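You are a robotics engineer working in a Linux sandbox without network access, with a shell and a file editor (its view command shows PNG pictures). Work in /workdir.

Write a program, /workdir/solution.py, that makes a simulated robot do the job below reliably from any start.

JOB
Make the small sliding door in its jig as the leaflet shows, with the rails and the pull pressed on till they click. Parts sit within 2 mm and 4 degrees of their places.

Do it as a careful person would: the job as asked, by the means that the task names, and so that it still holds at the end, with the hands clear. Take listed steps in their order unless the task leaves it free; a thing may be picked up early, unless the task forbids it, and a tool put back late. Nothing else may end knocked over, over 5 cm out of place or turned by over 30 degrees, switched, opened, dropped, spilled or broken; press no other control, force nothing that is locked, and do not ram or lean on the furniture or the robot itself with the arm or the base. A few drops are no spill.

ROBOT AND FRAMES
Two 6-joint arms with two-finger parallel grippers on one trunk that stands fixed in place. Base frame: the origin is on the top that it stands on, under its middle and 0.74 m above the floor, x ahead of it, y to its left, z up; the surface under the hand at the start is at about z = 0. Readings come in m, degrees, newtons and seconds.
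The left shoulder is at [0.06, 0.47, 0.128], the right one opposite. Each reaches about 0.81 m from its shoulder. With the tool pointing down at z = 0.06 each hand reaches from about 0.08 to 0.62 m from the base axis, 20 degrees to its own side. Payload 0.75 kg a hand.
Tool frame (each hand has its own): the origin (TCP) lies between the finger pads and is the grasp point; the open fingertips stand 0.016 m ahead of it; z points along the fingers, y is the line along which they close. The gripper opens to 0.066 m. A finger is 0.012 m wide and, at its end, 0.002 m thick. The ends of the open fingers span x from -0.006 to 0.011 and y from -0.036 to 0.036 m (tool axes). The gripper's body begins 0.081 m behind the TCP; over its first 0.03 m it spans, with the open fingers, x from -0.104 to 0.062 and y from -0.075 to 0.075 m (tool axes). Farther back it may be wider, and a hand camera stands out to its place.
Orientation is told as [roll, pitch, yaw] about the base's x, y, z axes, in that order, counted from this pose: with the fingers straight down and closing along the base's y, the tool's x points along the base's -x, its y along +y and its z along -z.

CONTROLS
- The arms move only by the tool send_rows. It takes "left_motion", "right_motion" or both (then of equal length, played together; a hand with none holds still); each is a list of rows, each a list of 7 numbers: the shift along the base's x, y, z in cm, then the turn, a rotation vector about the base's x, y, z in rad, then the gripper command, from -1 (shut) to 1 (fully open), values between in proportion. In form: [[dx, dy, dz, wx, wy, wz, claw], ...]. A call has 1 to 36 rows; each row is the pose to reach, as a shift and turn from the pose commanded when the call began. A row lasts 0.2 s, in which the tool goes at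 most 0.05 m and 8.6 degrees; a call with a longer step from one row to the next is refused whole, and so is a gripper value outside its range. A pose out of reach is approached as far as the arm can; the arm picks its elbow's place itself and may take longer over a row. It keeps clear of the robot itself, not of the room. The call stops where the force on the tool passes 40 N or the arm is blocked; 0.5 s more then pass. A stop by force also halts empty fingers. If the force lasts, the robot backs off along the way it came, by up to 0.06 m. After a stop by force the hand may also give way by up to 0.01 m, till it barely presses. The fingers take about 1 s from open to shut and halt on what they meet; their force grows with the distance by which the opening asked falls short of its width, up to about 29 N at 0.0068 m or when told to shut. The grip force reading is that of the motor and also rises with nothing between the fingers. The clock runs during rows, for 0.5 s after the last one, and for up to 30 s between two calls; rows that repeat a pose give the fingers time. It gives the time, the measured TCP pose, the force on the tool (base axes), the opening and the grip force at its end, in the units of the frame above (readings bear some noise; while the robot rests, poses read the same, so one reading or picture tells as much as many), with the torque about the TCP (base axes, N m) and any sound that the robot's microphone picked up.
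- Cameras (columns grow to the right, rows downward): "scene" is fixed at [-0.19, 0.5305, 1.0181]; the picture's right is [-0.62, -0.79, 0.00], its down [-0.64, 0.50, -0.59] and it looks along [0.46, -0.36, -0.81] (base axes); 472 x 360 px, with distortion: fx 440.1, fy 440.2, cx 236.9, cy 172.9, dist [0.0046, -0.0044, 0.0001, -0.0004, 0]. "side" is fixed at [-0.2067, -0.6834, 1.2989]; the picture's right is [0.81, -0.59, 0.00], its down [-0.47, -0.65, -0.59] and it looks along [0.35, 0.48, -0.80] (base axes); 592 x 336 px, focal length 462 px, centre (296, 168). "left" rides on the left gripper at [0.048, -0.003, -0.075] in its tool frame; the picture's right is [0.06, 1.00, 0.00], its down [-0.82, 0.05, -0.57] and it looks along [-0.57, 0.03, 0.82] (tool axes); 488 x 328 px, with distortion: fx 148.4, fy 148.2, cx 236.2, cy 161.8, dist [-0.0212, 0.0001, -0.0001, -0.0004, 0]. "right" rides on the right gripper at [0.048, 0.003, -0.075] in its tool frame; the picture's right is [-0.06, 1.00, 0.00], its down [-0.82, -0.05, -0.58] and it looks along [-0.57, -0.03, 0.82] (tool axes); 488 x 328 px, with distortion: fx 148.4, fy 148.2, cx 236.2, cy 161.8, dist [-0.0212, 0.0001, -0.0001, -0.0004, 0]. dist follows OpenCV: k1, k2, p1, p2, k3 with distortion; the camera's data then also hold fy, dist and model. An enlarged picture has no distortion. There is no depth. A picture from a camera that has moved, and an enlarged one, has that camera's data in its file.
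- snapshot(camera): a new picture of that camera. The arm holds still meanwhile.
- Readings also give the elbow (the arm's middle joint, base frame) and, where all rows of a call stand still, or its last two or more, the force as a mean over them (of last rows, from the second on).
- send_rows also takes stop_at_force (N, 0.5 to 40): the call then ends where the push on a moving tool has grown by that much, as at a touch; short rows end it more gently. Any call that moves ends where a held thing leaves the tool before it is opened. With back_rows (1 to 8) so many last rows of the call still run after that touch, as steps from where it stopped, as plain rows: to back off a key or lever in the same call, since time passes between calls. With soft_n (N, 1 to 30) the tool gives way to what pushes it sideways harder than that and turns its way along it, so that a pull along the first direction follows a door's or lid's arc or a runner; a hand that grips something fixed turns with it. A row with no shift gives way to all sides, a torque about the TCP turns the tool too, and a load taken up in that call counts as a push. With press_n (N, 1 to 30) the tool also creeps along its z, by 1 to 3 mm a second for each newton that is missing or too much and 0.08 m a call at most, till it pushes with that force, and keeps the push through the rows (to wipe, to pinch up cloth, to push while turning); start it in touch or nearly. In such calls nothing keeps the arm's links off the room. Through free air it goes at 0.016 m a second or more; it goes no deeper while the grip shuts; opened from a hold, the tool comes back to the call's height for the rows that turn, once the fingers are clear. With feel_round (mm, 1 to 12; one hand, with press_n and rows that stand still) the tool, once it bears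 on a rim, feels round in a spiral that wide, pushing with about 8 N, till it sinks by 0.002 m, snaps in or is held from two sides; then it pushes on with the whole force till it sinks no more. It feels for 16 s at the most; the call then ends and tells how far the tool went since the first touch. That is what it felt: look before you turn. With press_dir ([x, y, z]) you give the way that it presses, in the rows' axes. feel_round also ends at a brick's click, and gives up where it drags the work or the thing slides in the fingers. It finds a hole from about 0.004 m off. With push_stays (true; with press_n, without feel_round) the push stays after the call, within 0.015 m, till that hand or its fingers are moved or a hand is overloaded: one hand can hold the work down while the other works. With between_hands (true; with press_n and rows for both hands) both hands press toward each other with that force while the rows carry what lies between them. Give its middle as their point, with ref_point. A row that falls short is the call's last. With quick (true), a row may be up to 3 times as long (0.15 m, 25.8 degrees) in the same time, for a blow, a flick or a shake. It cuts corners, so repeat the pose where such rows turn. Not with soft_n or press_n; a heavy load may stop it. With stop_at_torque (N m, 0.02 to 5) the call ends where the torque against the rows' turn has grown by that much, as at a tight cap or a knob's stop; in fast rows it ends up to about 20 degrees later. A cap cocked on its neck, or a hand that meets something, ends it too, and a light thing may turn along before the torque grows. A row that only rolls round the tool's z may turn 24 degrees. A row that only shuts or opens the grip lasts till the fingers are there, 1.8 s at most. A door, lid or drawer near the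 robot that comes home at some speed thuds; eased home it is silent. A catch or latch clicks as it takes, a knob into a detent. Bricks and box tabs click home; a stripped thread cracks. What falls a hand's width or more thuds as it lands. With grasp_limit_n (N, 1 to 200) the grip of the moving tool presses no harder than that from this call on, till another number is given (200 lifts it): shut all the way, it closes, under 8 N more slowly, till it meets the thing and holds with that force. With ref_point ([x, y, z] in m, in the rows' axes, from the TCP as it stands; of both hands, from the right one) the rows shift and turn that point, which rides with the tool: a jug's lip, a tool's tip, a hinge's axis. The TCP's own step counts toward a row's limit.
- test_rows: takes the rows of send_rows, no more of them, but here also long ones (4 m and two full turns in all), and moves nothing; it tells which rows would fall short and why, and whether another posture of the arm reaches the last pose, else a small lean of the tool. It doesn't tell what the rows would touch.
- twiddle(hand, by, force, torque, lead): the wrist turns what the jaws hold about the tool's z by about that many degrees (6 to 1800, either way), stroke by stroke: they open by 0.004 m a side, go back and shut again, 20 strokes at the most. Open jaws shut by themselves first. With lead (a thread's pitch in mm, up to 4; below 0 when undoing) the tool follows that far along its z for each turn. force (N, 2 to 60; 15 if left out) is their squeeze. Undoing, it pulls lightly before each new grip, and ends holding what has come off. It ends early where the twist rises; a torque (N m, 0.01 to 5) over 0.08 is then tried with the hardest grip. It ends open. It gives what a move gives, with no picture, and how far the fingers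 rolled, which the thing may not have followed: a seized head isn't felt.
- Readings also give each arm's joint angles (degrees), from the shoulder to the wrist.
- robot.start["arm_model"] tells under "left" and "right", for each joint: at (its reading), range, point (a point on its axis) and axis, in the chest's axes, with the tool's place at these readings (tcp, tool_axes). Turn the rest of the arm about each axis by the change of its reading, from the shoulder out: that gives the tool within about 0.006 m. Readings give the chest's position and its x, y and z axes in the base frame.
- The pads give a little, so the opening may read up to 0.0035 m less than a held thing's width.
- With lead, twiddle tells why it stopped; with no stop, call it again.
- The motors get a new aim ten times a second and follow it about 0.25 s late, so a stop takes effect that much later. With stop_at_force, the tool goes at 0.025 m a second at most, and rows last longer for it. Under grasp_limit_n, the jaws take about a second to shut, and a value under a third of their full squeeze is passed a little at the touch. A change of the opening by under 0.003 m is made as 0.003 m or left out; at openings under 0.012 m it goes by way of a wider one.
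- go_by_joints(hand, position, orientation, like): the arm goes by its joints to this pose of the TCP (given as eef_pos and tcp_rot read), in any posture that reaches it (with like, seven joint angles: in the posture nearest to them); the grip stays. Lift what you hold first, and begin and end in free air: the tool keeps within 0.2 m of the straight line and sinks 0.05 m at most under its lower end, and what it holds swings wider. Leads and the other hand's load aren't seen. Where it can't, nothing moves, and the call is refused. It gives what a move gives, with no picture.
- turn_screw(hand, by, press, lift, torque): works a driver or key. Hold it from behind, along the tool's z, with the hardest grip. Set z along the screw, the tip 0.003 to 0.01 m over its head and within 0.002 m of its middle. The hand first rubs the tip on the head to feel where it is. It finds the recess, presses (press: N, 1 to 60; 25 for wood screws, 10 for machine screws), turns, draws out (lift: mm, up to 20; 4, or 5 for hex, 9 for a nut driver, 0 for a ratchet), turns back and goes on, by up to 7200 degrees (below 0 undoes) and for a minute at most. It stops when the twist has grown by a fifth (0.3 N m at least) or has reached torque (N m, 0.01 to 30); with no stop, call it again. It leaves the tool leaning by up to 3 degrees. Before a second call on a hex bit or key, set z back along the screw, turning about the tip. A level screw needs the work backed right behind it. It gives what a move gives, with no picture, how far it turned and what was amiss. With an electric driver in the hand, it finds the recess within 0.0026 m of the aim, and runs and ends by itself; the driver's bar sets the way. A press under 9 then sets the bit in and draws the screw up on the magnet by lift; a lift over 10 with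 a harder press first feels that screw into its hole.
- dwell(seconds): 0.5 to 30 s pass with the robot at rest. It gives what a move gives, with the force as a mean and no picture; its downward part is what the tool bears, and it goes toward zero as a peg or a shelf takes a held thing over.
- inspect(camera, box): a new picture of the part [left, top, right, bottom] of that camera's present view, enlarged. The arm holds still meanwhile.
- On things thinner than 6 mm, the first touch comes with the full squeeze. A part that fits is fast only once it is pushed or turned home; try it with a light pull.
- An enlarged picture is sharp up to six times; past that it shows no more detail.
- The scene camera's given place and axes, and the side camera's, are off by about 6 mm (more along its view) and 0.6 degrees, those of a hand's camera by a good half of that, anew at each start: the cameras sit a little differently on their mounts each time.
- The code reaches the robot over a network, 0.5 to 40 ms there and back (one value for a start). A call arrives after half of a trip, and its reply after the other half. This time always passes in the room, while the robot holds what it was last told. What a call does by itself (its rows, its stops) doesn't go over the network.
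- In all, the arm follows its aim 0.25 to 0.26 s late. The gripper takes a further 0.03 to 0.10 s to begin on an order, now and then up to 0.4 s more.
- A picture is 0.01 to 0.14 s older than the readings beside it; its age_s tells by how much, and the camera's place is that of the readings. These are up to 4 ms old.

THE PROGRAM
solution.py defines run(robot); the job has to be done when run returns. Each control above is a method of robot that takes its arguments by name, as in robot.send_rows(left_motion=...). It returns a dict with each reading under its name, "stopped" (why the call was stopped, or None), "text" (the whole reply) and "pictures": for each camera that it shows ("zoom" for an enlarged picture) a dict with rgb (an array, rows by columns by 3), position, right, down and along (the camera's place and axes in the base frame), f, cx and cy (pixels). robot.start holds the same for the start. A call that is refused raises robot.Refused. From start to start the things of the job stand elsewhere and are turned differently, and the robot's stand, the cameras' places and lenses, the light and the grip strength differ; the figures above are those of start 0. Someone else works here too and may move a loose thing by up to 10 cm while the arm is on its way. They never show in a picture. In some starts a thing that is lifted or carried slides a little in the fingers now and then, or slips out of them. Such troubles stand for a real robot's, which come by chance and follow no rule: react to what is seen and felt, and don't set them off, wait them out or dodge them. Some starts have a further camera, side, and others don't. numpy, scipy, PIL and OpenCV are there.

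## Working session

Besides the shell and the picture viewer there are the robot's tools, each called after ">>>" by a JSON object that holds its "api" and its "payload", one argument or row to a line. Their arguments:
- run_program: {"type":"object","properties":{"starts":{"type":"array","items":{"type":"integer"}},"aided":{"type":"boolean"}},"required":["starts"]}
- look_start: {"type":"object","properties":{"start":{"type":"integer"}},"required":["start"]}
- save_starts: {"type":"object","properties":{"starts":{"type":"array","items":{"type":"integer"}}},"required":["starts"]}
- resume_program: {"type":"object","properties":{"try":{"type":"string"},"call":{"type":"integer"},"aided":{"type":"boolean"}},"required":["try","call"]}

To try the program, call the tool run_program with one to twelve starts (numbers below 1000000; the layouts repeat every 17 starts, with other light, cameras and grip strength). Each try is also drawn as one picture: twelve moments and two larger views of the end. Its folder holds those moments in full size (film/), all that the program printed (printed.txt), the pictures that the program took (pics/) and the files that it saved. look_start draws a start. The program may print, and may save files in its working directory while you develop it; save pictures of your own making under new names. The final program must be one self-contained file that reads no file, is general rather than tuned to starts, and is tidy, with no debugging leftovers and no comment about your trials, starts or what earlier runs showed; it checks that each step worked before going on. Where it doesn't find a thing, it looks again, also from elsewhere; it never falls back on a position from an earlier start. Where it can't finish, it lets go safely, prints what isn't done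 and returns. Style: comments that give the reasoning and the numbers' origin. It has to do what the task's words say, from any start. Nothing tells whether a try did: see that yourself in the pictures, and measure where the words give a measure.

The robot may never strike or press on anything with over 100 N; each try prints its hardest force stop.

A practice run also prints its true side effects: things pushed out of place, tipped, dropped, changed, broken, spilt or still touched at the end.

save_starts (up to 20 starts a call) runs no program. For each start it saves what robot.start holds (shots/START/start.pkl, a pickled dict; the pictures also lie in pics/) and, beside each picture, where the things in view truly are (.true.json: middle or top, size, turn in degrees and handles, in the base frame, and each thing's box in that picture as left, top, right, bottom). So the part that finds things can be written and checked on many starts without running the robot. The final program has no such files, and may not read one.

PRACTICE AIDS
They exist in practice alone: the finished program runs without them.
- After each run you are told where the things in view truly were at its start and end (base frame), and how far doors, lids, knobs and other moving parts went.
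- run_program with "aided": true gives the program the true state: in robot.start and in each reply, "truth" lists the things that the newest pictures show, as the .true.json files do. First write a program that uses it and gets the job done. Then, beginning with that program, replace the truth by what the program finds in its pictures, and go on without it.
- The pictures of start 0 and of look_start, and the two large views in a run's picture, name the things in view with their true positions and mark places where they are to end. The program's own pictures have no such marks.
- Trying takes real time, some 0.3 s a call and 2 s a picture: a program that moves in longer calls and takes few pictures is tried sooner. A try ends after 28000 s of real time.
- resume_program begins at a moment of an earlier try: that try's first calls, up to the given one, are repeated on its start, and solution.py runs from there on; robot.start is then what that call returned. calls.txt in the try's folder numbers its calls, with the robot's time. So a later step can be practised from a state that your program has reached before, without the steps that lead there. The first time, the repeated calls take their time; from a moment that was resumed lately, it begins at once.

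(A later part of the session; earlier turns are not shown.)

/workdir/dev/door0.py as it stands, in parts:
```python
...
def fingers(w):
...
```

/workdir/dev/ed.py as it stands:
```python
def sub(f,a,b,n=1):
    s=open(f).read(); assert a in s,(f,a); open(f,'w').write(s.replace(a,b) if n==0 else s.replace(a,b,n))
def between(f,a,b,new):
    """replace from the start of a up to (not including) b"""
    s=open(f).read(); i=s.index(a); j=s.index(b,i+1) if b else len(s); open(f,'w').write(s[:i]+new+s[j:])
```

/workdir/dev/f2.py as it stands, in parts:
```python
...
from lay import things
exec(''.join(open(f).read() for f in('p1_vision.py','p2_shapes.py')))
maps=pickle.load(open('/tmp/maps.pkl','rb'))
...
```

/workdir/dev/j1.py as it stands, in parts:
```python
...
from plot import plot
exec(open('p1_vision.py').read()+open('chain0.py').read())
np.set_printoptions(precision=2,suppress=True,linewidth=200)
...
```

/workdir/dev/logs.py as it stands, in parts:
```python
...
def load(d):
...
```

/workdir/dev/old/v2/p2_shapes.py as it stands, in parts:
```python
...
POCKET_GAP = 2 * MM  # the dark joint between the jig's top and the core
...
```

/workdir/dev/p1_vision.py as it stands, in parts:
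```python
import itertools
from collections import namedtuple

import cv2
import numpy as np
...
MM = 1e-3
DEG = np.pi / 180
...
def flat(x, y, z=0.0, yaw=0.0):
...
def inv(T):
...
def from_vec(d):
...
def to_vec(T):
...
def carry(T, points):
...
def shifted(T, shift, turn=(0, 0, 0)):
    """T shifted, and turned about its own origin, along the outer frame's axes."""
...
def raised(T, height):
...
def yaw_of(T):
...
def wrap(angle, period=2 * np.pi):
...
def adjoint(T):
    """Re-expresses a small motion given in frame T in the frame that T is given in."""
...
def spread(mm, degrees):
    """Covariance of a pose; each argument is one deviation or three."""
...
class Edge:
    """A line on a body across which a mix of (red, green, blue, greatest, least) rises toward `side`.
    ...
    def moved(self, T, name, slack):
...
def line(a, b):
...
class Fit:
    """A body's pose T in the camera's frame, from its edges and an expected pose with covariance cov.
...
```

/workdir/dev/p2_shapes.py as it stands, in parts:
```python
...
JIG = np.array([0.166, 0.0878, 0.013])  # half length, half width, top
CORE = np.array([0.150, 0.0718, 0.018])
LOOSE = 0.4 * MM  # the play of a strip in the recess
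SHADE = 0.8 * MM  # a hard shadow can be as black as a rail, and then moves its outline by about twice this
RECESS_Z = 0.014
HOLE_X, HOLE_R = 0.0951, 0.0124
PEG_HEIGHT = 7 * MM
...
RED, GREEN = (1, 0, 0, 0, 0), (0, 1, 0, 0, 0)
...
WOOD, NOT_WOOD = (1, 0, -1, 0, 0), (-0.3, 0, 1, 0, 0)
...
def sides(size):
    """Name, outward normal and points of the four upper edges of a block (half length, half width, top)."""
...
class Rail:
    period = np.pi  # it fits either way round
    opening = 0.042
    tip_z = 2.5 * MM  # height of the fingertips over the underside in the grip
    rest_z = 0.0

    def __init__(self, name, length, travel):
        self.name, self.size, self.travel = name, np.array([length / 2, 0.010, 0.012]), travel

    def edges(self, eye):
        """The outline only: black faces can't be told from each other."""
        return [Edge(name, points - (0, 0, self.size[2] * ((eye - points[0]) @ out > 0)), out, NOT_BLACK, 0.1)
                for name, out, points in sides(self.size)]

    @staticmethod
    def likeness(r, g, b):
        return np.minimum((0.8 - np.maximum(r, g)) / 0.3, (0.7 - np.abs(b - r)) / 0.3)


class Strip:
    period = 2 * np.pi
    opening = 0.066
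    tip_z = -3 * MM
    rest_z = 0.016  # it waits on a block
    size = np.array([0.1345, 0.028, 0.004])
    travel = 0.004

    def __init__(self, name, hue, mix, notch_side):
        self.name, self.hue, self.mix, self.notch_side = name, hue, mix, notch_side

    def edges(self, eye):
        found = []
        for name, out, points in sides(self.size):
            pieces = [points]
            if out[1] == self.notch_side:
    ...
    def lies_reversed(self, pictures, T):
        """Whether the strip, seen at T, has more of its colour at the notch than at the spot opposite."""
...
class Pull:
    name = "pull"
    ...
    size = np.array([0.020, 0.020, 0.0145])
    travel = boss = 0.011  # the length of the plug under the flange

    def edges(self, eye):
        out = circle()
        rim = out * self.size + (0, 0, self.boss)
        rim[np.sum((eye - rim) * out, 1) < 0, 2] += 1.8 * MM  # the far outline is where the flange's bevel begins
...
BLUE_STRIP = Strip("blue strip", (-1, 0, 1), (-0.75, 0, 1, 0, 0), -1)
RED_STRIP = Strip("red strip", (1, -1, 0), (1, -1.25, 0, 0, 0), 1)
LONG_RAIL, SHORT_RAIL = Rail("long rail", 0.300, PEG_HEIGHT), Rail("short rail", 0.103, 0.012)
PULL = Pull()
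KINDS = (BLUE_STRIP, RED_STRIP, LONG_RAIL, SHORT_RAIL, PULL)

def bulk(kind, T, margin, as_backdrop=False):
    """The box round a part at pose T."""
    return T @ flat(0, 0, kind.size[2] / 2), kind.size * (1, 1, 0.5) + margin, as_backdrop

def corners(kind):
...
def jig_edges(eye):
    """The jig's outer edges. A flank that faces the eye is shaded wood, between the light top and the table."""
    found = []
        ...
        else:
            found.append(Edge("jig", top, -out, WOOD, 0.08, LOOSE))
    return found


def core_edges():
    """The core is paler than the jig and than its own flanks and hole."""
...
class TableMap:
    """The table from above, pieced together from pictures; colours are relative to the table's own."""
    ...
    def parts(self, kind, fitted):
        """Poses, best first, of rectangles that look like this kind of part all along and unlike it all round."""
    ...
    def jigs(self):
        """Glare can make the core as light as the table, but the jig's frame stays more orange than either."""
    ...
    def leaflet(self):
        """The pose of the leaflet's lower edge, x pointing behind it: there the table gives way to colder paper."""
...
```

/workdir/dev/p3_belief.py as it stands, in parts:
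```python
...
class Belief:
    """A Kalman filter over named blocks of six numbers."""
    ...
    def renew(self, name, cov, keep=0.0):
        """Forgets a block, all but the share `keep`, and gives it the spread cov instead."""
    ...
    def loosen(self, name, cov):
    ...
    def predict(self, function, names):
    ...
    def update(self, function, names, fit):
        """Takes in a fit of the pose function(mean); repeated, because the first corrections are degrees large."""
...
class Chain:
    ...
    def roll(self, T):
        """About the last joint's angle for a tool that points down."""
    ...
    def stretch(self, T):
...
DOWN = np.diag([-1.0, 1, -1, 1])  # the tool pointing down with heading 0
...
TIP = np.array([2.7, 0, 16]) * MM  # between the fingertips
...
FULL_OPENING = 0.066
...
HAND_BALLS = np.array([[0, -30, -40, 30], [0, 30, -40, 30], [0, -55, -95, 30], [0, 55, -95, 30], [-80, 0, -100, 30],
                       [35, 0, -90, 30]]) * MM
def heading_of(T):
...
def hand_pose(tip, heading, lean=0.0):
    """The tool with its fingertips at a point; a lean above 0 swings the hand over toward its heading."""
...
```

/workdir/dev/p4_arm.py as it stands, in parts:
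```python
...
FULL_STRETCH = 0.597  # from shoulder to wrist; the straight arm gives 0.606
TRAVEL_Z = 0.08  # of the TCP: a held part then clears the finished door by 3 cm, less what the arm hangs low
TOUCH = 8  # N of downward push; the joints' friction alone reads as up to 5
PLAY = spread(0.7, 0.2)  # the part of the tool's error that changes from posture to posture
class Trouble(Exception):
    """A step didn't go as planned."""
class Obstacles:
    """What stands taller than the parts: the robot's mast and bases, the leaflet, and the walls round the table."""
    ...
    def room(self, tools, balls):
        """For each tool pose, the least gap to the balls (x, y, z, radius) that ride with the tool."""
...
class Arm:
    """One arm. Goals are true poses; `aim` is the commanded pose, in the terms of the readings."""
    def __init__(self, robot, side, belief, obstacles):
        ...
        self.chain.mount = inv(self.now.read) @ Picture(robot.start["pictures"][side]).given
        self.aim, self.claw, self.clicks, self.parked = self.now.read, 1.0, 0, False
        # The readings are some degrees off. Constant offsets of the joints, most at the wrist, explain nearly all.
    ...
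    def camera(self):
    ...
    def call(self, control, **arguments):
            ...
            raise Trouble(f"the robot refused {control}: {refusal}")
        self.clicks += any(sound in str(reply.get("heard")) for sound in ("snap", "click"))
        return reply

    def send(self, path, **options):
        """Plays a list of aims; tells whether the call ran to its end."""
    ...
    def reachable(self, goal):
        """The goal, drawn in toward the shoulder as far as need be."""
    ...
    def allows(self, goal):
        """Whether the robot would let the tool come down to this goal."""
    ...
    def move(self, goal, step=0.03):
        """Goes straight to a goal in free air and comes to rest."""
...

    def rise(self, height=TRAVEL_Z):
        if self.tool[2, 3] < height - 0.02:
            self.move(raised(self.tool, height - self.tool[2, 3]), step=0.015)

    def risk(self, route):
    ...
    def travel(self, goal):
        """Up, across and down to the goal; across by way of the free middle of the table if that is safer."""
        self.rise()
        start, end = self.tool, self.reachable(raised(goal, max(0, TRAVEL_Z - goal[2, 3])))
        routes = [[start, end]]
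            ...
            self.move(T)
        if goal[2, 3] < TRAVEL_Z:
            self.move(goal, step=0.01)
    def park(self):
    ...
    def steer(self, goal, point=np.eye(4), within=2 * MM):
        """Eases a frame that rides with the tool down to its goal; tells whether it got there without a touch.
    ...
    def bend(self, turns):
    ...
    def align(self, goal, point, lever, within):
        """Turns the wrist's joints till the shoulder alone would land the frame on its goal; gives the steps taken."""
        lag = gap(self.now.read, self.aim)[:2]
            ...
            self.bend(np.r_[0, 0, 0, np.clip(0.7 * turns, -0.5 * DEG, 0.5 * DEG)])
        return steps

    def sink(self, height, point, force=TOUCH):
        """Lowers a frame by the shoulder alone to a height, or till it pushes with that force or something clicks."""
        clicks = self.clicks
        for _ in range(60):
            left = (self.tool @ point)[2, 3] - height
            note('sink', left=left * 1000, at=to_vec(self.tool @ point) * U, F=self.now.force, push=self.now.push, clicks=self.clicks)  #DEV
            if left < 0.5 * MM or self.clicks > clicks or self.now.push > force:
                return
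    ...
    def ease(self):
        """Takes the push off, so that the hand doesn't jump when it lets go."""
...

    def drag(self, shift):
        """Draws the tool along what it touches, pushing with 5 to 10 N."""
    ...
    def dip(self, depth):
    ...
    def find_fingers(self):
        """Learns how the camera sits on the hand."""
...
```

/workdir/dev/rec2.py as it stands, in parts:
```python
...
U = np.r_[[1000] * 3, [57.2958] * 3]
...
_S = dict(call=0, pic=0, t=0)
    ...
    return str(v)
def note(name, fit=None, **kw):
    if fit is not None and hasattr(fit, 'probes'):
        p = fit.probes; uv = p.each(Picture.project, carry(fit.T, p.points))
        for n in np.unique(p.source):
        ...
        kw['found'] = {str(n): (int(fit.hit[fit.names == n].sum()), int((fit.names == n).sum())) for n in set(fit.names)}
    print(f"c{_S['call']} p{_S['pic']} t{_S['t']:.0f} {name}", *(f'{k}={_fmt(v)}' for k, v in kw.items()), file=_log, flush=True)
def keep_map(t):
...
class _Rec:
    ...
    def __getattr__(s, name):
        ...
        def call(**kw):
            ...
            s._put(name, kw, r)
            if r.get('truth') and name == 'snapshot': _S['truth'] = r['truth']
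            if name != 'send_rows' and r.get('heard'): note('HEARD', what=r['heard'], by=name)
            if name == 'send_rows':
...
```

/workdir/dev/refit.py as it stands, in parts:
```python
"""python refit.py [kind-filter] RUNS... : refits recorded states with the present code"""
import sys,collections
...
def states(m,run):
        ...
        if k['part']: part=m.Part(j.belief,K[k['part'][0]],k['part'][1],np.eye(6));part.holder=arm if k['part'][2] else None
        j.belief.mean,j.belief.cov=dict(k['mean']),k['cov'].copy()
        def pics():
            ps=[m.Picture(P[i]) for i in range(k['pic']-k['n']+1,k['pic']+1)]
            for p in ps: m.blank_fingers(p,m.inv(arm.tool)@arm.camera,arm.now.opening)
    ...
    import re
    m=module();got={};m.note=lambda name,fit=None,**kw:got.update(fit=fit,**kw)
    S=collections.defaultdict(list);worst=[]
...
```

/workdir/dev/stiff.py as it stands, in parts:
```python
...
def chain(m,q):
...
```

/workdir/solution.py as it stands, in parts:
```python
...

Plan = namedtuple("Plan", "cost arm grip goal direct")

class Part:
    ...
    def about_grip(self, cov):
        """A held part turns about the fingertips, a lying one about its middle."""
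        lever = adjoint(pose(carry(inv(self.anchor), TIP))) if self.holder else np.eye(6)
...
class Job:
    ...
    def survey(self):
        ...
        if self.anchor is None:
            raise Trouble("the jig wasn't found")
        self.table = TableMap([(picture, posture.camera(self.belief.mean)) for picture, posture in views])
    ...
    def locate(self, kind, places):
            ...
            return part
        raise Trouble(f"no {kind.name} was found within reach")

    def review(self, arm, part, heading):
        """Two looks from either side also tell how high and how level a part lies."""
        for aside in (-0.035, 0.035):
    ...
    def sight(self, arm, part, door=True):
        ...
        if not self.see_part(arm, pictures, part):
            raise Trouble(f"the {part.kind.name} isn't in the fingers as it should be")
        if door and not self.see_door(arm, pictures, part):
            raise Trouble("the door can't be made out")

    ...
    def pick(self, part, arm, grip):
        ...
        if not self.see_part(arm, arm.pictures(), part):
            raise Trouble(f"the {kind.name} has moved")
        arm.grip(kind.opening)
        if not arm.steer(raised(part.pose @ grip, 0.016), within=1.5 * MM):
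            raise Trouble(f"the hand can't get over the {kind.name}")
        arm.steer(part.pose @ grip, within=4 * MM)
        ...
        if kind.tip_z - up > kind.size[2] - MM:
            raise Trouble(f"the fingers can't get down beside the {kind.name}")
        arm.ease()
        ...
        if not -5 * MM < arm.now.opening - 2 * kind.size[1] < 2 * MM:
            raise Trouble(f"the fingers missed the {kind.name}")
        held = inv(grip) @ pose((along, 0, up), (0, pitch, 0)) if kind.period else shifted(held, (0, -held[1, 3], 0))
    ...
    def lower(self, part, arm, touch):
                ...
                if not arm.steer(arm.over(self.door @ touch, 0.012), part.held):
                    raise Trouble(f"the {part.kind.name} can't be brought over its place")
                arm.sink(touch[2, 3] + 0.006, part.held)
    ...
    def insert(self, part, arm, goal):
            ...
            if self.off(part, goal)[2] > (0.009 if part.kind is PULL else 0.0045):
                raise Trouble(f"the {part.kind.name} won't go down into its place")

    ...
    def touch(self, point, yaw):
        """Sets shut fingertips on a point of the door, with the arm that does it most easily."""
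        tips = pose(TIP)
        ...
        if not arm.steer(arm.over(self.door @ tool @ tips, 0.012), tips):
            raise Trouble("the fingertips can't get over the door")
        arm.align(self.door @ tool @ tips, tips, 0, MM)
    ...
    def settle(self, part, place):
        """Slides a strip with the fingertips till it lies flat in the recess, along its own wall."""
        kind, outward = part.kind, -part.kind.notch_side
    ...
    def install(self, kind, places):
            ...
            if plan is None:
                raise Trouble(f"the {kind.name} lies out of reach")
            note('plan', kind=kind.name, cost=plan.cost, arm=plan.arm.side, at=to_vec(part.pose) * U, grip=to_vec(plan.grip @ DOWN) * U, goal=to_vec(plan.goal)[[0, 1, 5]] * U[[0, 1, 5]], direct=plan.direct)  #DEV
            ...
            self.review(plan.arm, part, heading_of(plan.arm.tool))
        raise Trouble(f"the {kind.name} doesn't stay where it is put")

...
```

```bash
cd /workdir/dev; python - <<'E'
from ed import *
f='p2_shapes.py'
sub(f,'''LOOSE = 0.4 * MM''','''POCKET_GAP = 2 * MM  # the dark joint between the jig's top and the core, which can shift by this much
LOOSE = 0.4 * MM''')
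sub(f,'''            found.append(Edge("jig", top, -out, WOOD, 0.08, LOOSE))
    return found
''','''            found.append(Edge("jig", top, -out, WOOD, 0.08, LOOSE))
    pocket = sides(np.r_[CORE[:2] + POCKET_GAP, JIG[2]])
    return found + [Edge("jig", top, out, RED, 0.15, LOOSE) for _, out, top in pocket if (eye - top[0]) @ out > 0]
''')
sub(f,"The jig's outer edges. A flank","A flank")
f='p4_arm.py'
sub(f,'''TRAVEL_Z = 0.08  # of the TCP: a held part then clears the finished door by 3 cm, less what the arm hangs low
''','''TRAVEL_Z = 0.06  # for the lowest point: 3 cm over the finished door, less the centimetre that the arm hangs low
''')
sub(f,"self.aim, self.claw, self.clicks, self.parked = self.now.read, 1.0, 0, False","self.aim, self.claw, self.clicked, self.parked = self.now.read, 1.0, False, False")
sub(f,'''        self.clicks += any(sound in str(reply.get("heard")) for sound in ("snap", "click"))
''','''        if any(sound in str(reply.get("heard")) for sound in ("snap", "click")):
            self.clicked, self.load = True, None  # the part now belongs to the door and mustn't be carried off
''')
sub(f,'''    def rise(self, height=TRAVEL_Z):
        if self.tool[2, 3] < height - 0.02:
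            self.move(raised(self.tool, height - self.tool[2, 3]), step=0.015)
''','''    def aloft(self, tool):
        """The pose, raised till the fingertips and the load are at travelling height even if they droop by 2 degrees."""
        points = np.r_[[TIP], carry(self.load.held, corners(self.load.kind))] if self.load else TIP[None]
        lowest = np.min(carry(tool, points)[:, 2] - 2 * DEG * np.linalg.norm(points, axis=1))
        return raised(tool, max(0, TRAVEL_Z - lowest))

    def rise(self):
        if self.aloft(self.tool)[2, 3] > self.tool[2, 3] + 0.02:
            self.move(self.aloft(self.tool), step=0.015)
''')
sub(f,"self.reachable(raised(goal, max(0, TRAVEL_Z - goal[2, 3])))","self.reachable(self.aloft(goal))")
sub(f,"if goal[2, 3] < TRAVEL_Z:","if goal[2, 3] < end[2, 3]:")
sub(f,'''        clicks = self.clicks
        for _ in range(60):''','''        for _ in range(60):''')
sub(f,"push=self.now.push, clicks=self.clicks)  #DEV","push=self.now.push, k=self.clicked)  #DEV")
sub(f,"self.clicks > clicks or","self.clicked or")
E
cat > p5_job.py <<'E'


# ---------------------------------------------------------------- the job

# The leaflet's steps, each with the places of its parts in the door's frame.
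STEPS = [(BLUE_STRIP, [flat(0, 0.0282, RECESS_Z)]),
         (RED_STRIP, [flat(0, -0.0282, RECESS_Z)]),
         (LONG_RAIL, [flat(0, y, CORE[2]) for y in (-0.0618, 0.0618)]),
         (SHORT_RAIL, [flat(x, 0, CORE[2], np.pi / 2) for x in (-0.140, 0.140)]),
         (PULL, [flat(HOLE_X, 0, CORE[2] - PULL.boss)])]
# Fingertips (x, y, z), heading and lean of the left hand for pictures that together cover its half of the table.
OVERVIEWS = [(0.25, 0.08, 0.30, 0, 0), (0.30, 0.15, 0.28, -90, 0), (0.32, 0.50, 0.30, -90, 0),
             (0.24, 0.30, 0.27, 0, 18), (0.30, 0.30, 0.30, 0, -20)]
HOVER = 0.04  # height of the last look; lower down, the part's own shadow merges with its outline
HOPELESS = 60  # the cost of a plan that is some 5 cm out of reach or would strike something
TRIES = 8  # for each part

Plan = namedtuple("Plan", "cost arm grip goal direct")


class Part:
    """The part that is being worked on. Its pose is kept in the base frame or, while it is held, in the tool's."""

    def __init__(self, belief, kind, T, cov):
        self.belief, self.kind = belief, kind
        self.rest(T, cov)

    def rest(self, T, cov, holder=None):
        self.anchor, self.holder = T, holder
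        self.belief.renew("part", self.about_grip(cov))

    def about_grip(self, cov):
        """A held part turns about the fingertips, a lying one about its middle."""
        lever = adjoint(pose(carry(inv(self.anchor), TIP))) if self.holder else np.eye(6)
        return lever @ cov @ lever.T

    def where(self, mean):
        T = self.anchor @ from_vec(mean["part"])
        return self.holder.now.tool(mean) @ T if self.holder else T

    @property
    def pose(self):
        return self.where(self.belief.mean)

    @property
    def held(self):
        return self.anchor @ from_vec(self.belief.mean["part"])


def lying_flat(mm, degrees):
    """The spread of a part on a level surface. That gives its height far better than any picture does."""
    return spread([mm, mm, 0.2], [0.15, 0.15, degrees])


class Job:
    def __init__(self, robot):
        self.belief, self.obstacles = Belief(), Obstacles()
        self.arms = [Arm(robot, side, self.belief, self.obstacles) for side in ("right", "left")]
        self.anchor = None  # the jig's pose as first found
        self.table = None  # the map of the table, for as long as it can be trusted
        self.fitted = []  # (kind, place) of the parts that are on the door
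        self.origin, self.place = None, None  # where the present part was picked up, and where it is to go
        self.setbacks = dict.fromkeys(KINDS, 0)
        self.variety = np.random.default_rng(0)

    def jig_at(self, mean):
        return self.anchor @ from_vec(mean["jig"])

    def door_at(self, mean):
        return self.jig_at(mean) @ from_vec(mean["core"])

    @property
    def door(self):
        return self.door_at(self.belief.mean)

    def off(self, part, goal):
        return to_vec(inv(self.door @ goal) @ part.pose)

    def on_door(self, kind, T):
        spine = carry(inv(self.door) @ T, line((-kind.size[0], 0, 0), (kind.size[0], 0, 0)))
        return np.all(np.abs(spine[:, :2]) < JIG[:2], 1).any()

    def use(self, arm):
        for other in self.arms:
            if other is not arm:
                other.park()

    # ---- seeing

    def see(self, arm, pictures, where, model, share, surprise=None):
        """Fits a body's edges and takes the fit into the belief, if at least that share of the edges is found.

        surprise names a block and a spread: what may have moved unforeseen if the body isn't where it was expected.
        """
        def seen(mean):
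            return inv(arm.now.camera(mean)) @ where(mean)

        def fitted():
            expected, cov = self.belief.predict(seen, names)
            return Fit(pictures, model, expected, 2 * cov)

        names = arm.names + [name for name in ("jig", "core", "part") if name in self.belief.mean]
        fit, before = fitted(), self.belief.cov.copy()
        first = fit.share()  #DEV
        if surprise and fit.share() < 0.88:
            self.belief.loosen(*surprise)
            other = fitted()
            if other.share() > max(share, fit.share() + 0.1):
                fit = other
            else:
                self.belief.cov = before
        note('fit', fit=fit, what=where.__name__, good=fit.share() >= share and first == fit.share(), share=(first, fit.share()), d=to_vec(inv(seen(self.belief.mean)) @ fit.T) * U)  #DEV
        if fit.share() < share:
            return None
        self.belief.update(seen, names, fit)
        return fit

    def see_door(self, arm, pictures, part=None):
        """Fits the core with what is on it, then the jig, which stays put and so shows up the arm's errors."""
        def model(eye):
            edges = core_edges()
            for number, (kind, place) in enumerate(self.fitted):
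                for edge in kind.edges(carry(inv(place), eye)):
                    edge = edge.moved(place, str(number), LOOSE if isinstance(kind, Strip) else 0.2 * MM)
                    middle = edge.points.mean(0)
                    # Of a rail only the outer top edges stand out; the others lie in shadow or against the joint.
                    if isinstance(kind, Strip) or (middle[2] > CORE[2] + MM and any(np.abs(middle[:2]) > CORE[:2] - MM)):
                        edges.append(edge)
            return edges, boxes

        boxes = {str(number): bulk(kind.size, place, MM) for number, (kind, place) in enumerate(self.fitted)}
        if part:
            boxes["part"] = bulk(part.kind.size, inv(self.door) @ part.pose, 1.5 * MM)
        fit = self.see(arm, pictures, self.door_at, model, 0.45, ((arm.side, "play"), spread(3, 1)))
        boxes["core"] = bulk(CORE, np.eye(4), 0)
        self.see(arm, pictures, self.jig_at, lambda eye: (jig_edges(eye), boxes), 0.55)
        return fit

    def see_part(self, arm, pictures, part):
        black = isinstance(part.kind, Rail)

        def model(eye):
            edges = part.kind.edges(eye)
            if black and not part.holder:
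                edges = [edge.moved(np.eye(4), edge.name, SHADE) for edge in edges]
            rails = [bulk(kind.size, inv(part.pose) @ self.door @ place, MM, as_backdrop=black)
                     for kind, place in self.fitted if isinstance(kind, Rail)]
            return edges, dict(enumerate(rails))

        # Between the pads a part can only slide and pivot in their plane.
        surprise = spread([4, 0.3, 4], [1, 5, 0.3]) if part.holder else lying_flat(8, 3)
        return self.see(arm, pictures, part.where, model, 0.5, ("part", part.about_grip(surprise)))

    def find_door(self, arm, picture):
        """Finds the jig in one overview; the pull's hole tells which end is which."""
        for _, T in TableMap([(picture, arm.camera)]).jigs()[:2]:
            fits = [Fit([picture], lambda eye: (jig_edges(eye) + core_edges(), {}),
                        inv(arm.camera) @ T @ flat(0, 0, 0, turn), spread([6, 6, 12], 3)) for turn in (0, np.pi)]
            fit = max(fits, key=lambda fit: fit.share("hole"))
            if fit.share() > 0.45 and fit.hit.sum() > 50 and fit.share("hole") > 0.5:
                T = arm.camera @ fit.T
                self.anchor = flat(*T[:2, 3], 0, yaw_of(T))
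                self.belief.renew("jig", spread([50, 50, 0], [0, 0, 10]))
                self.belief.renew("core", spread([1, 1, 0], [0, 0, 0.4]))
                self.belief.update(lambda mean: inv(arm.now.camera(mean)) @ self.jig_at(mean), arm.names + ["jig"], fit)
                return

    def survey(self):
        """Maps the table with both hands' cameras. Seeing the jig from all these postures calibrates the arms."""
        views, first = [], self.anchor is None
        for arm in self.arms:
            self.use(arm)
            for number, (x, y, z, heading, lean) in enumerate(OVERVIEWS):
                arm.travel(hand_pose((x, y * arm.chain.sign, z), heading * DEG * arm.chain.sign, lean * DEG))
                if first and number in (0, 3):
                    arm.find_fingers()
                picture = arm.picture()
                if self.anchor is None:
                    self.find_door(arm, picture)
                else:
                    self.see_door(arm, [picture])
                views.append((picture, arm.now))
        if self.anchor is None:
            raise Trouble("the jig wasn't found")
        self.table = TableMap([(picture, posture.camera(self.belief.mean)) for picture, posture in views])
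        self.obstacles.leaflets = self.table.leaflet() or self.obstacles.leaflets
        note('leaflet', at=[to_vec(T) * U for T in self.obstacles.leaflets], door=to_vec(self.door) * U); keep_map(self.table)  #DEV

    def view(self, arm, part, heading, aside=0.0):
        """Looks at a lying part from above the end that is behind the hand, or from as near there as the arm gets."""
        options = []
        for back, up, share in itertools.product((0, -0.04, -0.08, 0.04), (0, 0.04), (1, 0.5)):
            tip = (-max(0.01, part.kind.size[0] - 0.06) - back, aside * share, 0.085 + up)
            tool = flat(*part.pose[:3, 3], heading) @ hand_pose(tip, 0)
            cost = (abs(back) + up) / 0.05 - share + self.strain(arm, arm.reachable(tool), FULL_STRETCH)
            options.append((cost, tool))
        self.use(arm)
        arm.travel(min(options, key=lambda option: option[0])[1])
        pictures = arm.pictures()
        if self.on_door(part.kind, part.pose):
            self.see_door(arm, pictures, part)
        fit = self.see_part(arm, pictures, part)
        if not fit or (part.kind.period and fit.share("end") < 0.3):
            raise Trouble(f"the {part.kind.name} isn't where it was expected")
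        return pictures, fit.T

    def review(self, arm, part, heading):
        """Two looks from either side also tell how high and how level a part lies."""
        for aside in (-0.055, 0.055):
            self.view(arm, part, heading, aside)
        note('lies', kind=part.kind.name, at=to_vec(inv(self.door) @ part.pose) * U)  #DEV

    def locate(self, kind, places):
        """The next part of this kind, confirmed and measured from close by."""
        found = self.table.parts(kind, [(other, self.door @ place) for other, place in self.fitted])
        note('seen', kind=kind.name, at=[np.r_[score * 100, to_vec(T)[[0, 1, 5]] * U[[0, 1, 5]]] for score, T in found])  #DEV
        found = [raised(T, CORE[2] if self.on_door(kind, T) else kind.rest_z) for _, T in found
                 if self.obstacles.room([T], np.zeros((1, 4)))[0] > 0  # not a drawing on the leaflet
                 and all(np.linalg.norm((T - gone)[:2, 3]) > 0.02 for gone in self.table.taken)]
        # Of the likeliest ones, one that lies loose on the door goes first, since it is in the way.
        found[:len(places)] = sorted(found[:len(places)],
                                     key=lambda T: (not self.on_door(kind, T), self.plans(kind, T, places)[0].cost))
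        for T in found:
            plan = self.plans(kind, T, places)[0]
            if plan.cost > HOPELESS:
                continue
            # After a setback a strip may be off its block; other parts lean on something only rarely.
            setbacks = self.setbacks[kind]
            astray = self.on_door(kind, T) or (setbacks and (isinstance(kind, Strip) or setbacks % 2 == 0))
            doubt = spread([10, 8, 10], [6, 6, 4]) if astray else lying_flat(9, 4)
            part, heading = Part(self.belief, kind, T, doubt), heading_of(T @ plan.grip)
            try:
                pictures, seen = self.view(plan.arm, part, heading)
                if isinstance(kind, Strip) and kind.lies_reversed(pictures, seen):
                    part.rest(part.pose @ flat(0, 0, 0, np.pi), doubt)
                    self.see_part(plan.arm, pictures, part)
                if astray:
                    part.rest(part.pose, doubt)
                    self.review(plan.arm, part, heading)
            except Trouble:
                continue
            self.table.taken.append(T)
            return part
        raise Trouble(f"no {kind.name} was found within reach")

    def sight(self, arm, part, door=True):
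        """Measures how a part sits in the fingers, and where the door is under it."""
        pictures = arm.pictures()
        self.belief.loosen("part", part.about_grip(spread([0.3, 0.05, 1], [0.2, 1, 0.05])))
        if not self.see_part(arm, pictures, part):
            raise Trouble(f"the {part.kind.name} isn't in the fingers as it should be")
        note('held', tip=carry(inv(part.held), TIP) * 1000, turn=to_vec(DOWN @ part.held)[3:] / DEG)  #DEV
        if door and not self.see_door(arm, pictures, part):
            raise Trouble("the door can't be made out")

    # ---- planning

    def strain(self, arm, tool, stretch):
        """A cost that sets in beyond this stretch, beyond 140 degrees of roll, or within 25 mm of an obstacle."""
        over = [(arm.chain.stretch(tool) - stretch) / 0.02, (abs(arm.chain.roll(tool)) - 140 * DEG) / (20 * DEG),
                (0.025 - self.obstacles.room([tool], HAND_BALLS)[0]) / 0.02]
        return 3 * np.sum(np.maximum(over, 0) ** 3)

    def destination(self, kind, T, arm, grip, places):
        """The best goal for a part taken from pose T with this grip.

        Where this arm or this grip won't do for its place, it is laid on the middle of the door, within reach of both.
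        """
        tip, lean = carry(grip, TIP), np.arccos(min(1, -grip[2, 2]))
        # Pressing needs an upright hand, fingertips that don't stand out below, and the near end in the camera's view.
        able = isinstance(kind, Strip) or (lean < 10 * DEG and tip[2] > kind.tip_z - 5 * MM
                                           and kind.size[0] - tip @ grip[:3, 0] < 0.061)
        goals = [(place, True) for place in places if able]
        if not isinstance(kind, Strip):
            midway = np.clip(inv(self.door)[0, 3], -0.06, 0.045) * (kind is not LONG_RAIL)
            goals.append((flat(midway, 0, CORE[2]), False))
        plans = []
        for (place, direct), turn in itertools.product(goals, np.arange(0, 2 * np.pi, kind.period or np.pi / 4)):
            goal = place @ flat(0, 0, 0, turn)
            tool = self.door @ goal @ grip
            swing = abs(arm.chain.roll(tool) - arm.chain.roll(T @ grip)) + abs(arm.chain.roll(tool))
            cost = self.strain(arm, tool, 0.563) if direct else self.strain(arm, tool, 0.575) + 4
            plans.append(Plan(cost + 0.1 * swing, arm, grip, goal, direct))
        return min(plans, key=lambda plan: plan.cost)

    def plans(self, kind, T, places):
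        """The ways to take a part at pose T onto the door, cheapest first. A grip is the tool in the part's frame."""
        headings = np.arange(0, 2 * np.pi, np.pi if kind.period else np.pi / 4)
        plans = []
        for arm, heading, back, lean in itertools.product(self.arms, headings, kind.grips, (0, -15, 15, -30, 30)):
            grip = flat(0, 0, 0, heading) @ hand_pose((-back, 0, kind.tip_z + 0.005 * abs(lean) * DEG), 0, lean * DEG)
            cost = self.strain(arm, T @ grip, 0.575) + abs(back - kind.grips[0]) / 0.03 + abs(lean) / 20
            cost += self.variety.uniform(0, max(0, self.setbacks[kind] - 1))  # what failed twice isn't just repeated
            plan = self.destination(kind, T, arm, grip, places) if cost < HOPELESS else Plan(1, arm, grip, None, False)
            plans.append(plan._replace(cost=plan.cost + cost))
        return sorted(plans, key=lambda plan: plan.cost)

    # ---- doing

    def pick(self, part, arm, grip):
        kind = part.kind
        self.view(arm, part, heading_of(part.pose @ grip))
        arm.travel(raised(part.pose @ grip, HOVER))
        if not self.see_part(arm, arm.pictures(), part):
            raise Trouble(f"the {kind.name} has moved")
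        arm.grip(kind.opening)
        if not arm.steer(raised(part.pose @ grip, 0.016), within=1.5 * MM):
            raise Trouble(f"the hand can't get over the {kind.name}")
        arm.steer(part.pose @ grip, within=4 * MM)
        held = inv(arm.tool) @ part.pose
        along, _, up, _, pitch, _ = to_vec(grip @ held)
        if kind.tip_z - up > kind.size[2] - MM:
            raise Trouble(f"the fingers can't get down beside the {kind.name}")
        arm.ease()
        arm.grip(0)
        note('gripped', w=arm.now.opening, miss=to_vec(grip @ held) * U, tip=carry(inv(held), TIP) * 1000)  #DEV
        if not -5 * MM < arm.now.opening - 2 * kind.size[1] < 2 * MM:  # the pads give by up to 3.5 mm
            raise Trouble(f"the fingers missed the {kind.name}")
        # The closing fingers centre the part and square it up, so only the errors in their plane remain.
        held = inv(grip) @ pose((along, 0, up), (0, pitch, 0)) if kind.period else shifted(held, (0, -held[1, 3], 0))
        part.rest(held, spread([3 if isinstance(kind, Rail) else 1, 1, 1], [1, 1, 0.5]), arm)
        arm.load, self.origin = part, part.pose
        arm.rise()
        self.sight(arm, part, door=False)

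    def lower(self, part, arm, touch):
        """Brings a held part down to a pose in the door's frame."""
        tool = self.door @ raised(touch, HOVER) @ inv(part.held)
        arm.travel(tool @ pose((-0.02 * (part.kind is PULL), 0, 0)))  # right over it, the pull would hide its hole
        self.sight(arm, part)
        if not arm.steer(arm.over(self.door @ touch, 0.012), part.held):
            raise Trouble(f"the {part.kind.name} can't be brought over its place")
        arm.sink(touch[2, 3] + 0.006, part.held)
        arm.align(self.door @ touch, part.held, part.kind.size[0] * bool(part.kind.period), 0.5 * MM)
        note('hover', d=self.off(part, touch) * U)  #DEV
        arm.sink(touch[2, 3], part.held)
        note('touch', d=self.off(part, touch) * U, push=arm.now.push)  #DEV

    def put(self, part, plan):
        kind, arm, goal = part.kind, plan.arm, plan.goal
        if isinstance(kind, Strip):
            # The fingers find no room in the recess: the strip drops in from just above, a little toward its own wall.
            drop = kind.travel + 2 * MM - min(0, carry(inv(part.held), TIP)[2])
            above = shifted(goal, (0, -0.6 * MM * kind.notch_side, drop))
            self.lower(part, arm, above)
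            arm.align(self.door @ raised(above, self.off(part, above)[2]), part.held, kind.size[0], 0.6 * MM)
        elif plan.direct:
            self.place = goal
            self.insert(part, arm, goal)
        else:
            self.lower(part, arm, goal)
        note('down', d=self.off(part, goal) * U, push=arm.now.push, k=arm.clicked)  #DEV
        if plan.direct:
            part.rest(self.door @ raised(goal, kind.travel / 4), spread([2, 2, 3], 5 if kind is PULL else [3, 1.5, 1]))
        else:
            part.rest(self.door @ goal, lying_flat(3, 2))
        self.release(arm)

    def insert(self, part, arm, goal):
        """Gets a rail onto its pegs, or the pull into its hole, and presses a rail home."""
        def astray():
            return np.linalg.norm(self.off(part, goal)[:2]) > 4.5 * MM

        def entered():
            return arm.clicked or (self.off(part, goal)[2] < part.kind.entry and not astray())

        # The fingers reach under the pull's flange, so they can't take it the last 5 mm.
        depth = goal[2, 3] + (0.005 if part.kind is PULL else -0.01)
        for _ in range(3):
            self.lower(part, arm, raised(goal, part.kind.travel))
            arm.sink(depth, part.held, 12)
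            note('light', d=self.off(part, goal) * U, push=arm.now.push, k=arm.clicked)  #DEV
            for _ in range(2):  # a short rail may catch twice: on the long rails and on its pegs
                if not entered() and not astray():
                    arm.ease()
                    arm.send([arm.aim] * 3, press_n=12, feel_round=3, press_dir=[0, 0, -1])
                    note('felt', d=self.off(part, goal) * U, push=arm.now.push, k=arm.clicked)  #DEV
            if entered():
                break
            arm.back_off()
        else:
            raise Trouble(f"the {part.kind.name} won't go down into its place")
        # Above 22 N a rail would slide in the fingers. Twisting lets its far end find the second peg.
        for twist in (0, 0.7, -1.4, 2.1, -2.8, 1.4):
            if not arm.clicked and part.kind is not PULL:
                arm.bend(np.eye(6)[5] * twist * DEG)
                arm.sink(depth, part.held, 22)
                note('twist', d=self.off(part, goal) * U, push=arm.now.push, k=arm.clicked)  #DEV

    def release(self, arm):
        arm.load = None
        arm.ease()
        arm.grip(min(FULL_OPENING, arm.now.opening + 0.014))  # no wider, with other parts close by
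        arm.rise()
        arm.grip(FULL_OPENING)
        if self.anchor is not None:
            self.belief.loosen("core", spread([0.7, 0.7, 0], [0, 0, 0.2]))

    def touch(self, point, yaw):
        """Sets shut fingertips on a point of the door, with the arm that does it most easily."""
        tips, options = pose(TIP), []
        for arm, turn in itertools.product(self.arms, (0, np.pi)):
            tool = hand_pose(point, yaw + turn)
            cost = self.strain(arm, self.door @ tool, 0.54) + 0.1 * abs(arm.chain.roll(self.door @ tool))
            options.append((cost + 0.5 * arm.parked, arm, tool))
        _, arm, tool = min(options, key=lambda option: option[0])
        self.use(arm)
        arm.travel(self.door @ raised(tool, HOVER))
        if not self.see_door(arm, [arm.picture()]):
            raise Trouble("the door can't be made out")
        arm.grip(0)
        if not arm.steer(arm.over(self.door @ tool @ tips, 0.012), tips):
            raise Trouble("the fingertips can't get over the door")
        arm.align(self.door @ tool @ tips, tips, 0, MM)
        arm.sink(point[2] - 0.015, tips)
        return arm

    def withdraw(self, arm):
        arm.back_off()
        self.release(arm)

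    def press(self, part, place):
        """Presses a part that sits in its place till it clicks; 34 N stay under the arm's own stop at 40."""
        arm = self.touch(carry(place, (0, 0, part.kind.size[2] + 0.002)), yaw_of(place) * bool(part.kind.period))
        arm.sink(0, pose(TIP), 34)
        note('pressed', at=carry(inv(self.door @ place) @ arm.tool, TIP) * 1000, push=arm.now.push, k=arm.clicked)  #DEV
        self.withdraw(arm)

    def settle(self, part, place):
        """Slides a strip with the fingertips till it lies flat in the recess, along its own wall."""
        kind, outward = part.kind, -part.kind.notch_side
        for _ in range(6):
            off = carry(inv(self.door @ place) @ part.pose, corners(kind)) - corners(kind)
            note('settle', off=off * 1000)  #DEV
            ends = off.reshape(2, 2, 3).mean(1)
            level = off[:, 2].max() < 2 * MM  # a corner on the recess's rim would be 4 mm high
            if level and np.abs(ends[:, :2]).max() < 1.3 * MM and min(ends[:, 1] * outward) > -0.4 * MM:
                return True
            ways = (0, 0.5 * MM * outward) - ends[:, :2]
            worse = np.abs(ways[:, 1]).argmax()
            x, way = (0.16 * worse - 0.08, ways[worse]) if np.ptp(ways[:, 1]) > 2 * MM else (0, ways.mean(0))
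            arm = self.touch(carry(place, (x, 0, kind.size[2] + 0.002)), 0)
            arm.drag(self.door[:3, :2] @ way * (1 + 1.5 * MM / np.linalg.norm(way)))
            heading = heading_of(arm.tool)
            self.withdraw(arm)
            part.rest(part.pose, spread([3, 3, 2], [3, 1.5, 1]))
            self.review(arm, part, heading)
        return False

    def nearly_at(self, part, places):
        for place in places:
            off = inv(self.door @ place) @ part.pose
            turn = wrap(yaw_of(off), part.kind.period) if part.kind.period else 0
            if np.linalg.norm(off[:2, 3]) + abs(turn) * part.kind.size[0] < part.kind.nearly:
                return place
        return None

    def install(self, kind, places):
        """Brings one part to one of these places; a rail or the pull is there once it has clicked."""
        part = self.locate(kind, places)
        for _ in range(4):
            self.place = self.nearly_at(part, places)
            if self.place is not None and not isinstance(kind, Strip):
                self.press(part, self.place)
                if self.clicked:
                    return
                self.belief.loosen("part", spread(2, 2))
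            elif self.place is not None and self.settle(part, self.place):
                return
            plans = (plan for plan in self.plans(kind, part.pose, places)[:40] if plan.cost < HOPELESS)
            plan = next((plan for plan in plans if plan.arm.allows(part.pose @ plan.grip)), None)
            if plan is None:
                raise Trouble(f"the {kind.name} lies out of reach")
            note('plan', kind=kind.name, cost=plan.cost, arm=plan.arm.side, at=to_vec(part.pose) * U, grip=to_vec(plan.grip @ DOWN) * U, goal=to_vec(plan.goal)[[0, 1, 5]] * U[[0, 1, 5]], direct=plan.direct)  #DEV
            self.pick(part, plan.arm, plan.grip)
            self.put(part, self.destination(kind, part.pose, plan.arm, inv(part.held), places))
            if self.clicked:
                return
            self.review(plan.arm, part, heading_of(plan.arm.tool))
        raise Trouble(f"the {kind.name} doesn't stay where it is put")

    @property
    def clicked(self):
        return any(arm.clicked for arm in self.arms)

    def let_go(self, arm):
        """Lays a held part back where it was picked up, or failing that straight down, and lifts the hand clear."""
        with suppress(Trouble):
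            arm.ease()
            if arm.load:
                arm.travel(raised(self.origin, 0.025) @ inv(arm.load.held))
                arm.steer(self.origin, arm.load.held, 4 * MM)
                arm.load = None
        with suppress(Trouble):
            if arm.load:
                arm.sink(0, pose(TIP))
        with suppress(Trouble):
            if not arm.parked:
                self.release(arm)

    def missing(self):
        """The steps that are left, each with its free places."""
        steps = [(kind, [place for place in places
                         if all(np.linalg.norm((place - done)[:3, 3]) > MM for _, done in self.fitted)])
                 for kind, places in STEPS]
        return [(kind, places) for kind, places in steps if places]

    def attempt(self, kind, places):
        """One go at the next part. After any trouble the table is mapped anew, since things may have moved."""
        for arm in self.arms:
            arm.clicked = False
        try:
            if self.table is None:
                self.survey()
            self.install(kind, places)
        except Trouble as trouble:
            print(f"Setback: {trouble}.")
            note('TROUBLE', why=trouble)  #DEV
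            self.table = None
            for arm in self.arms:
                self.let_go(arm)
            if not self.clicked:
                self.setbacks[kind] += 1
                if kind is RED_STRIP:
                    self.fitted = []  # the blue strip lies loose as yet, so it is checked again
                return
        note('DONE', kind=kind.name)  #DEV
        self.fitted.append((kind, self.place))
        self.setbacks[kind] = 0


def run(robot):
    job = Job(robot)
    while job.missing() and max(job.setbacks.values()) < TRIES:
        job.attempt(*job.missing()[0])
    for arm in job.arms:
        with suppress(Trouble):
            arm.park()
    left = [kind.name for kind, places in job.missing() for _ in places]
    print("Not done: " + ", ".join(left) + "." if left else "The door is assembled.")
E
python - <<'E'
from ed import *
sub('p1_vision.py','from collections import namedtuple\n','from collections import namedtuple\nfrom contextlib import suppress\n')
f='p2_shapes.py'
sub(f,'''def bulk(kind, T, margin, as_backdrop=False):
    """The box round a part at pose T."""
    return T @ flat(0, 0, kind.size[2] / 2), kind.size * (1, 1, 0.5) + margin, as_backdrop''','''def bulk(size, T, margin, as_backdrop=False):
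    """The box round a block at pose T."""
    return T @ flat(0, 0, size[2] / 2), size * (1, 1, 0.5) + margin, as_backdrop''')
sub(f,'''    rest_z = 0.0

    def __init__(self, name, length, travel):
        self.name, self.size, self.travel = name, np.array([length / 2, 0.010, 0.012]), travel
''','''    rest_z = 0.0
    entry = PEG_HEIGHT / 2
    nearly = 3 * MM

    def __init__(self, name, length, travel, grips):
        self.name, self.size, self.travel, self.grips = name, np.array([length / 2, 0.010, 0.012]), travel, grips
''')
sub(f,'''    travel = 0.004
''','''    travel = 0.004
    grips = (0, -0.015, 0.015, -0.03, 0.03)
    nearly = 8 * MM
''')
sub(f,'''the plug under the flange
''','''the plug under the flange
    grips = (0,)
    entry = 8 * MM
    nearly = 4 * MM
''')
sub(f,'''LONG_RAIL, SHORT_RAIL = Rail("long rail", 0.300, PEG_HEIGHT), Rail("short rail", 0.103, 0.012)
''','''LONG_RAIL = Rail("long rail", 0.300, PEG_HEIGHT, (0.095, 0.107, 0.06, 0.02))
SHORT_RAIL = Rail("short rail", 0.103, 0.012, (0, -0.015, 0.015, -0.03, 0.03))
''')
f='p4_arm.py'
sub(f,'''    def drag(self, shift):''','''    def back_off(self):
        """Leaves the work the way the hand came down on it."""
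        self.ease()
        self.dip(-0.015)
        self.rise()

    def drag(self, shift):''')
sub(f,'''; gives the steps taken."""''','''."""''')
sub(f,'''        return steps
''','')
f='rec2.py'
sub(f,'''    print(f"c{_S['call']}''','''    if name in ('hover', 'touch', 'light', 'felt', 'twist', 'down', 'lies', 'pressed', 'DONE', 'held', 'TROUBLE') and 'moved' in _S: kw['T'] = _S['moved']
    print(f"c{_S['call']}''')
sub(f,'''            if r.get('truth') and name == 'snapshot': _S['truth'] = r['truth']
''','''            for t in r.get('truth') or []:
                if 'centre' not in t: continue
                key = f"{t['name'].split()[0]}:" + ','.join(str(round(v)) for v in (*np.multiply(t['centre'], 1000), t.get('yaw', 0), t.get('tilt', 0)))
                if key not in _S.get('last', {key}) and t['name'].split()[-1] == _S.get('kind', '').split(' ')[-1] and (key not in _S['ever'] or not r.get('pictures') and not _S['fresh']): _S['moved'] = key
                _S.setdefault('next', set()).add(key); _S.setdefault('ever', set()).add(key)
            _S['last'], _S['next'], _S['fresh'] = _S.get('next', set()), set(), bool(r.get('pictures'))
''')
sub(f,'''def note(name, fit=None, **kw):
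''','''def note(name, fit=None, **kw):
    if name == 'seen': _S['kind'] = kw['kind']
''')
E
bash build.sh
# old recordings: map the old "door" block onto jig + core
python - <<'E'
from ed import *
sub('refit.py',"""k['cov'].copy()
""","""k['cov'].copy()
        if 'door' in k['mean']: j.belief.mean={('jig' if a=='door' else a):v for a,v in k['mean'].items()};j.belief.renew('core',m.spread([.8,.8,0],[0,0,.25]))
""")
sub('refit.py',"m.note=lambda name,fit=None,**kw:got.update(fit=fit,**kw)","m.note=lambda name,fit=None,**kw:(kw.get('what')=='jig_at')==('JIG' in os.environ) and got.update(fit=fit,**kw)")
E
export OMP_NUM_THREADS=1; (time python refit.py . 014_0 014_11) 2>&1 | cut -c1-150 | grep -v '^$\|user\|sys' & (JIG=1 python refit.py door 014_7 014_12 | cut -c1-150 > /tmp/j.txt); wait; cat /tmp/j.txt
```

```text
1558 ../solution.py
blue 14 median 0.96 p10 0.90 0.88:014_0:p17 0.9:014_0:p20 0.9:014_0:p23 0.9:014_11:p23
blue-held 9 median 0.92 p10 0.83 0.83:014_0:p26 0.83:014_0:p29 0.83:014_0:p32 0.83:014_11:p29
door0 33 median 0.95 p10 0.85 0.78:014_0:p11 0.84:014_11:p42 0.85:014_11:p4 0.85:014_11:p35
door1 17 median 0.97 p10 0.94 0.94:014_0:p72 0.94:014_11:p72 0.94:014_11:p79 0.95:014_0:p75
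door2 69 median 0.87 p10 0.74 0.65:014_0:p131 0.68:014_0:p126 0.68:014_0:p200 0.68:014_0:p203
door3 27 median 0.90 p10 0.83 0.8:014_11:p276 0.81:014_11:p273 0.82:014_11:p241 0.83:014_11:p219
door4 6 median 0.76 p10 0.68 0.67:014_0:p251 0.68:014_11:p297 0.75:014_0:p248 0.76:014_0:p254
door5 20 median 0.86 p10 0.82 0.78:014_11:p351 0.82:014_0:p305 0.82:014_11:p324 0.82:014_11:p327
door6 68 median 0.91 p10 0.80 0.72:014_11:p442 0.73:014_11:p412 0.76:014_0:p381 0.78:014_0:p378
long 50 median 0.94 p10 0.66 0.19:014_11:p233 0.47:014_11:p236 0.5:014_11:p119 0.5:014_11:p230
long-held 40 median 0.96 p10 0.87 0.79:014_11:p193 0.83:014_0:p230 0.84:014_11:p202 0.85:014_0:p224
pull 32 median 0.81 p10 0.69 0.65:014_0:p423 0.65:014_11:p387 0.69:014_0:p420 0.69:014_11:p390
pull-held 39 median 0.87 p10 0.76 0.57:014_0:p368 0.68:014_11:p396 0.72:014_0:p441 0.72:014_11:p439
red 14 median 0.74 p10 0.66 0.62:014_0:p91 0.65:014_0:p81 0.68:014_0:p54 0.69:014_0:p88
red-held 11 median 0.80 p10 0.72 0.67:014_0:p69 0.72:014_11:p66 0.75:014_0:p72 0.76:014_0:p78
short 20 median 1.00 p10 0.91 0.84:014_11:p339 0.85:014_11:p303 0.92:014_11:p306 0.93:014_0:p284
short-held 32 median 0.99 p10 0.95 0.8:014_11:p357 0.93:014_0:p245 0.94:014_11:p330 0.95:014_11:p321
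real	2m5.131s
door0 51 median 0.98 p10 0.86 0.0:014_7:p11 0.45:014_12:p32 0.55:014_12:p4 0.82:014_12:p37
door1 19 median 1.00 p10 0.99 0.97:014_12:p103 0.97:014_12:p106 0.99:014_12:p109 0.99:014_7:p81
door2 22 median 0.94 p10 0.82 0.71:014_7:p142 0.73:014_7:p179 0.82:014_7:p133 0.84:014_7:p139
door3 34 median 0.88 p10 0.76 0.48:014_12:p173 0.72:014_12:p204 0.75:014_7:p203 0.76:014_12:p179
door4 5 median 0.98 p10 0.94 0.93:014_7:p227 0.95:014_7:p224 0.98:014_12:p268 1.0:014_12:p265
door5 12 median 0.99 p10 0.66 0.63:014_7:p248 0.63:014_7:p251 0.95:014_7:p275 0.98:014_12:p286
door6 101 median 0.98 p10 0.80 0.0:014_12:p366 0.0:014_7:p334 0.0:014_7:p374 0.0:014_7:p390
```

```bash
cd /workdir/dev; grep -E " p(11|334|374|390) .* fit " ../runs/014_start7/log.txt | cut -c1-200; export OMP_NUM_THREADS=1; python one.py 014_7 11,334,374 door 0 1.2
```

```text
c21 p11 t34 fit what=door_at good=True share=0.9143/0.9143 d=[-1.9 0.5 -0.6 0.1 0.3 0.1] found={core:27/31 hole:2/3 jig:35/36}
c1135 p334 t914 fit what=door_at good=True share=0.8676/0.8676 d=[-0.2 0.5 1.7 0.2 0.1 0.1] found={0:5/5 1:4/5 2:7/7 3:7/7 4:0/3 5:4/4 core:6/6 jig:26/31}
c1263 p374 t1032 fit what=door_at good=True share=0.8676/0.8676 d=[0.4 0.5 1.0 0.1 0.1 -0.0] found={0:5/5 1:4/5 2:7/7 3:7/7 4:0/3 5:4/4 core:6/6 jig:26/31}
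c1295 p390 t1084 fit what=door_at good=True share=0.8382/0.8382 d=[0.1 -0.0 1.3 0.1 0.1 0.0] found={0:4/5 1:4/5 2:7/7 3:7/7 4:0/3 5:4/4 core:6/6 jig:25/31}
11 door0 share 0.75 d [15.2  1.2 -5.8 -0.3 -0.8 -0.0] sd [5.9 7.3 5.2 0.7 0.7 0.5]
11 door0 share 0.75 d [14.7  1.2 -6.2 -0.3 -0.6 -0.1] sd [10.8 15.6 12.5  1.6  1.6  1.5]
11 door0 share 0.00 d [ 9.1 -0.9  3.0 -0.1 -0.1  0.1] sd [2.2 1.2 1.7 0.6 0.2 0.3]
334 door6 share 0.90 d [ 4.8  0.1 -4.5  0.1 -0.7 -0.1] sd [2.4 3.2 2.5 0.3 0.3 0.5]
334 door6 share 0.00 d [-5.0  1.2  2.6  0.2  0.1  0.1] sd [1.2 1.1 0.9 0.3 0.1 0.2]
374 door6 share 0.90 d [ 5.7  0.3 -5.1  0.0 -0.8 -0.4] sd [2.3 3.1 2.5 0.3 0.3 0.5]
374 door6 share 0.00 d [-4.8  0.9  2.7  0.2  0.1  0.1] sd [1.2 1.1 0.9 0.3 0.1 0.2]
```

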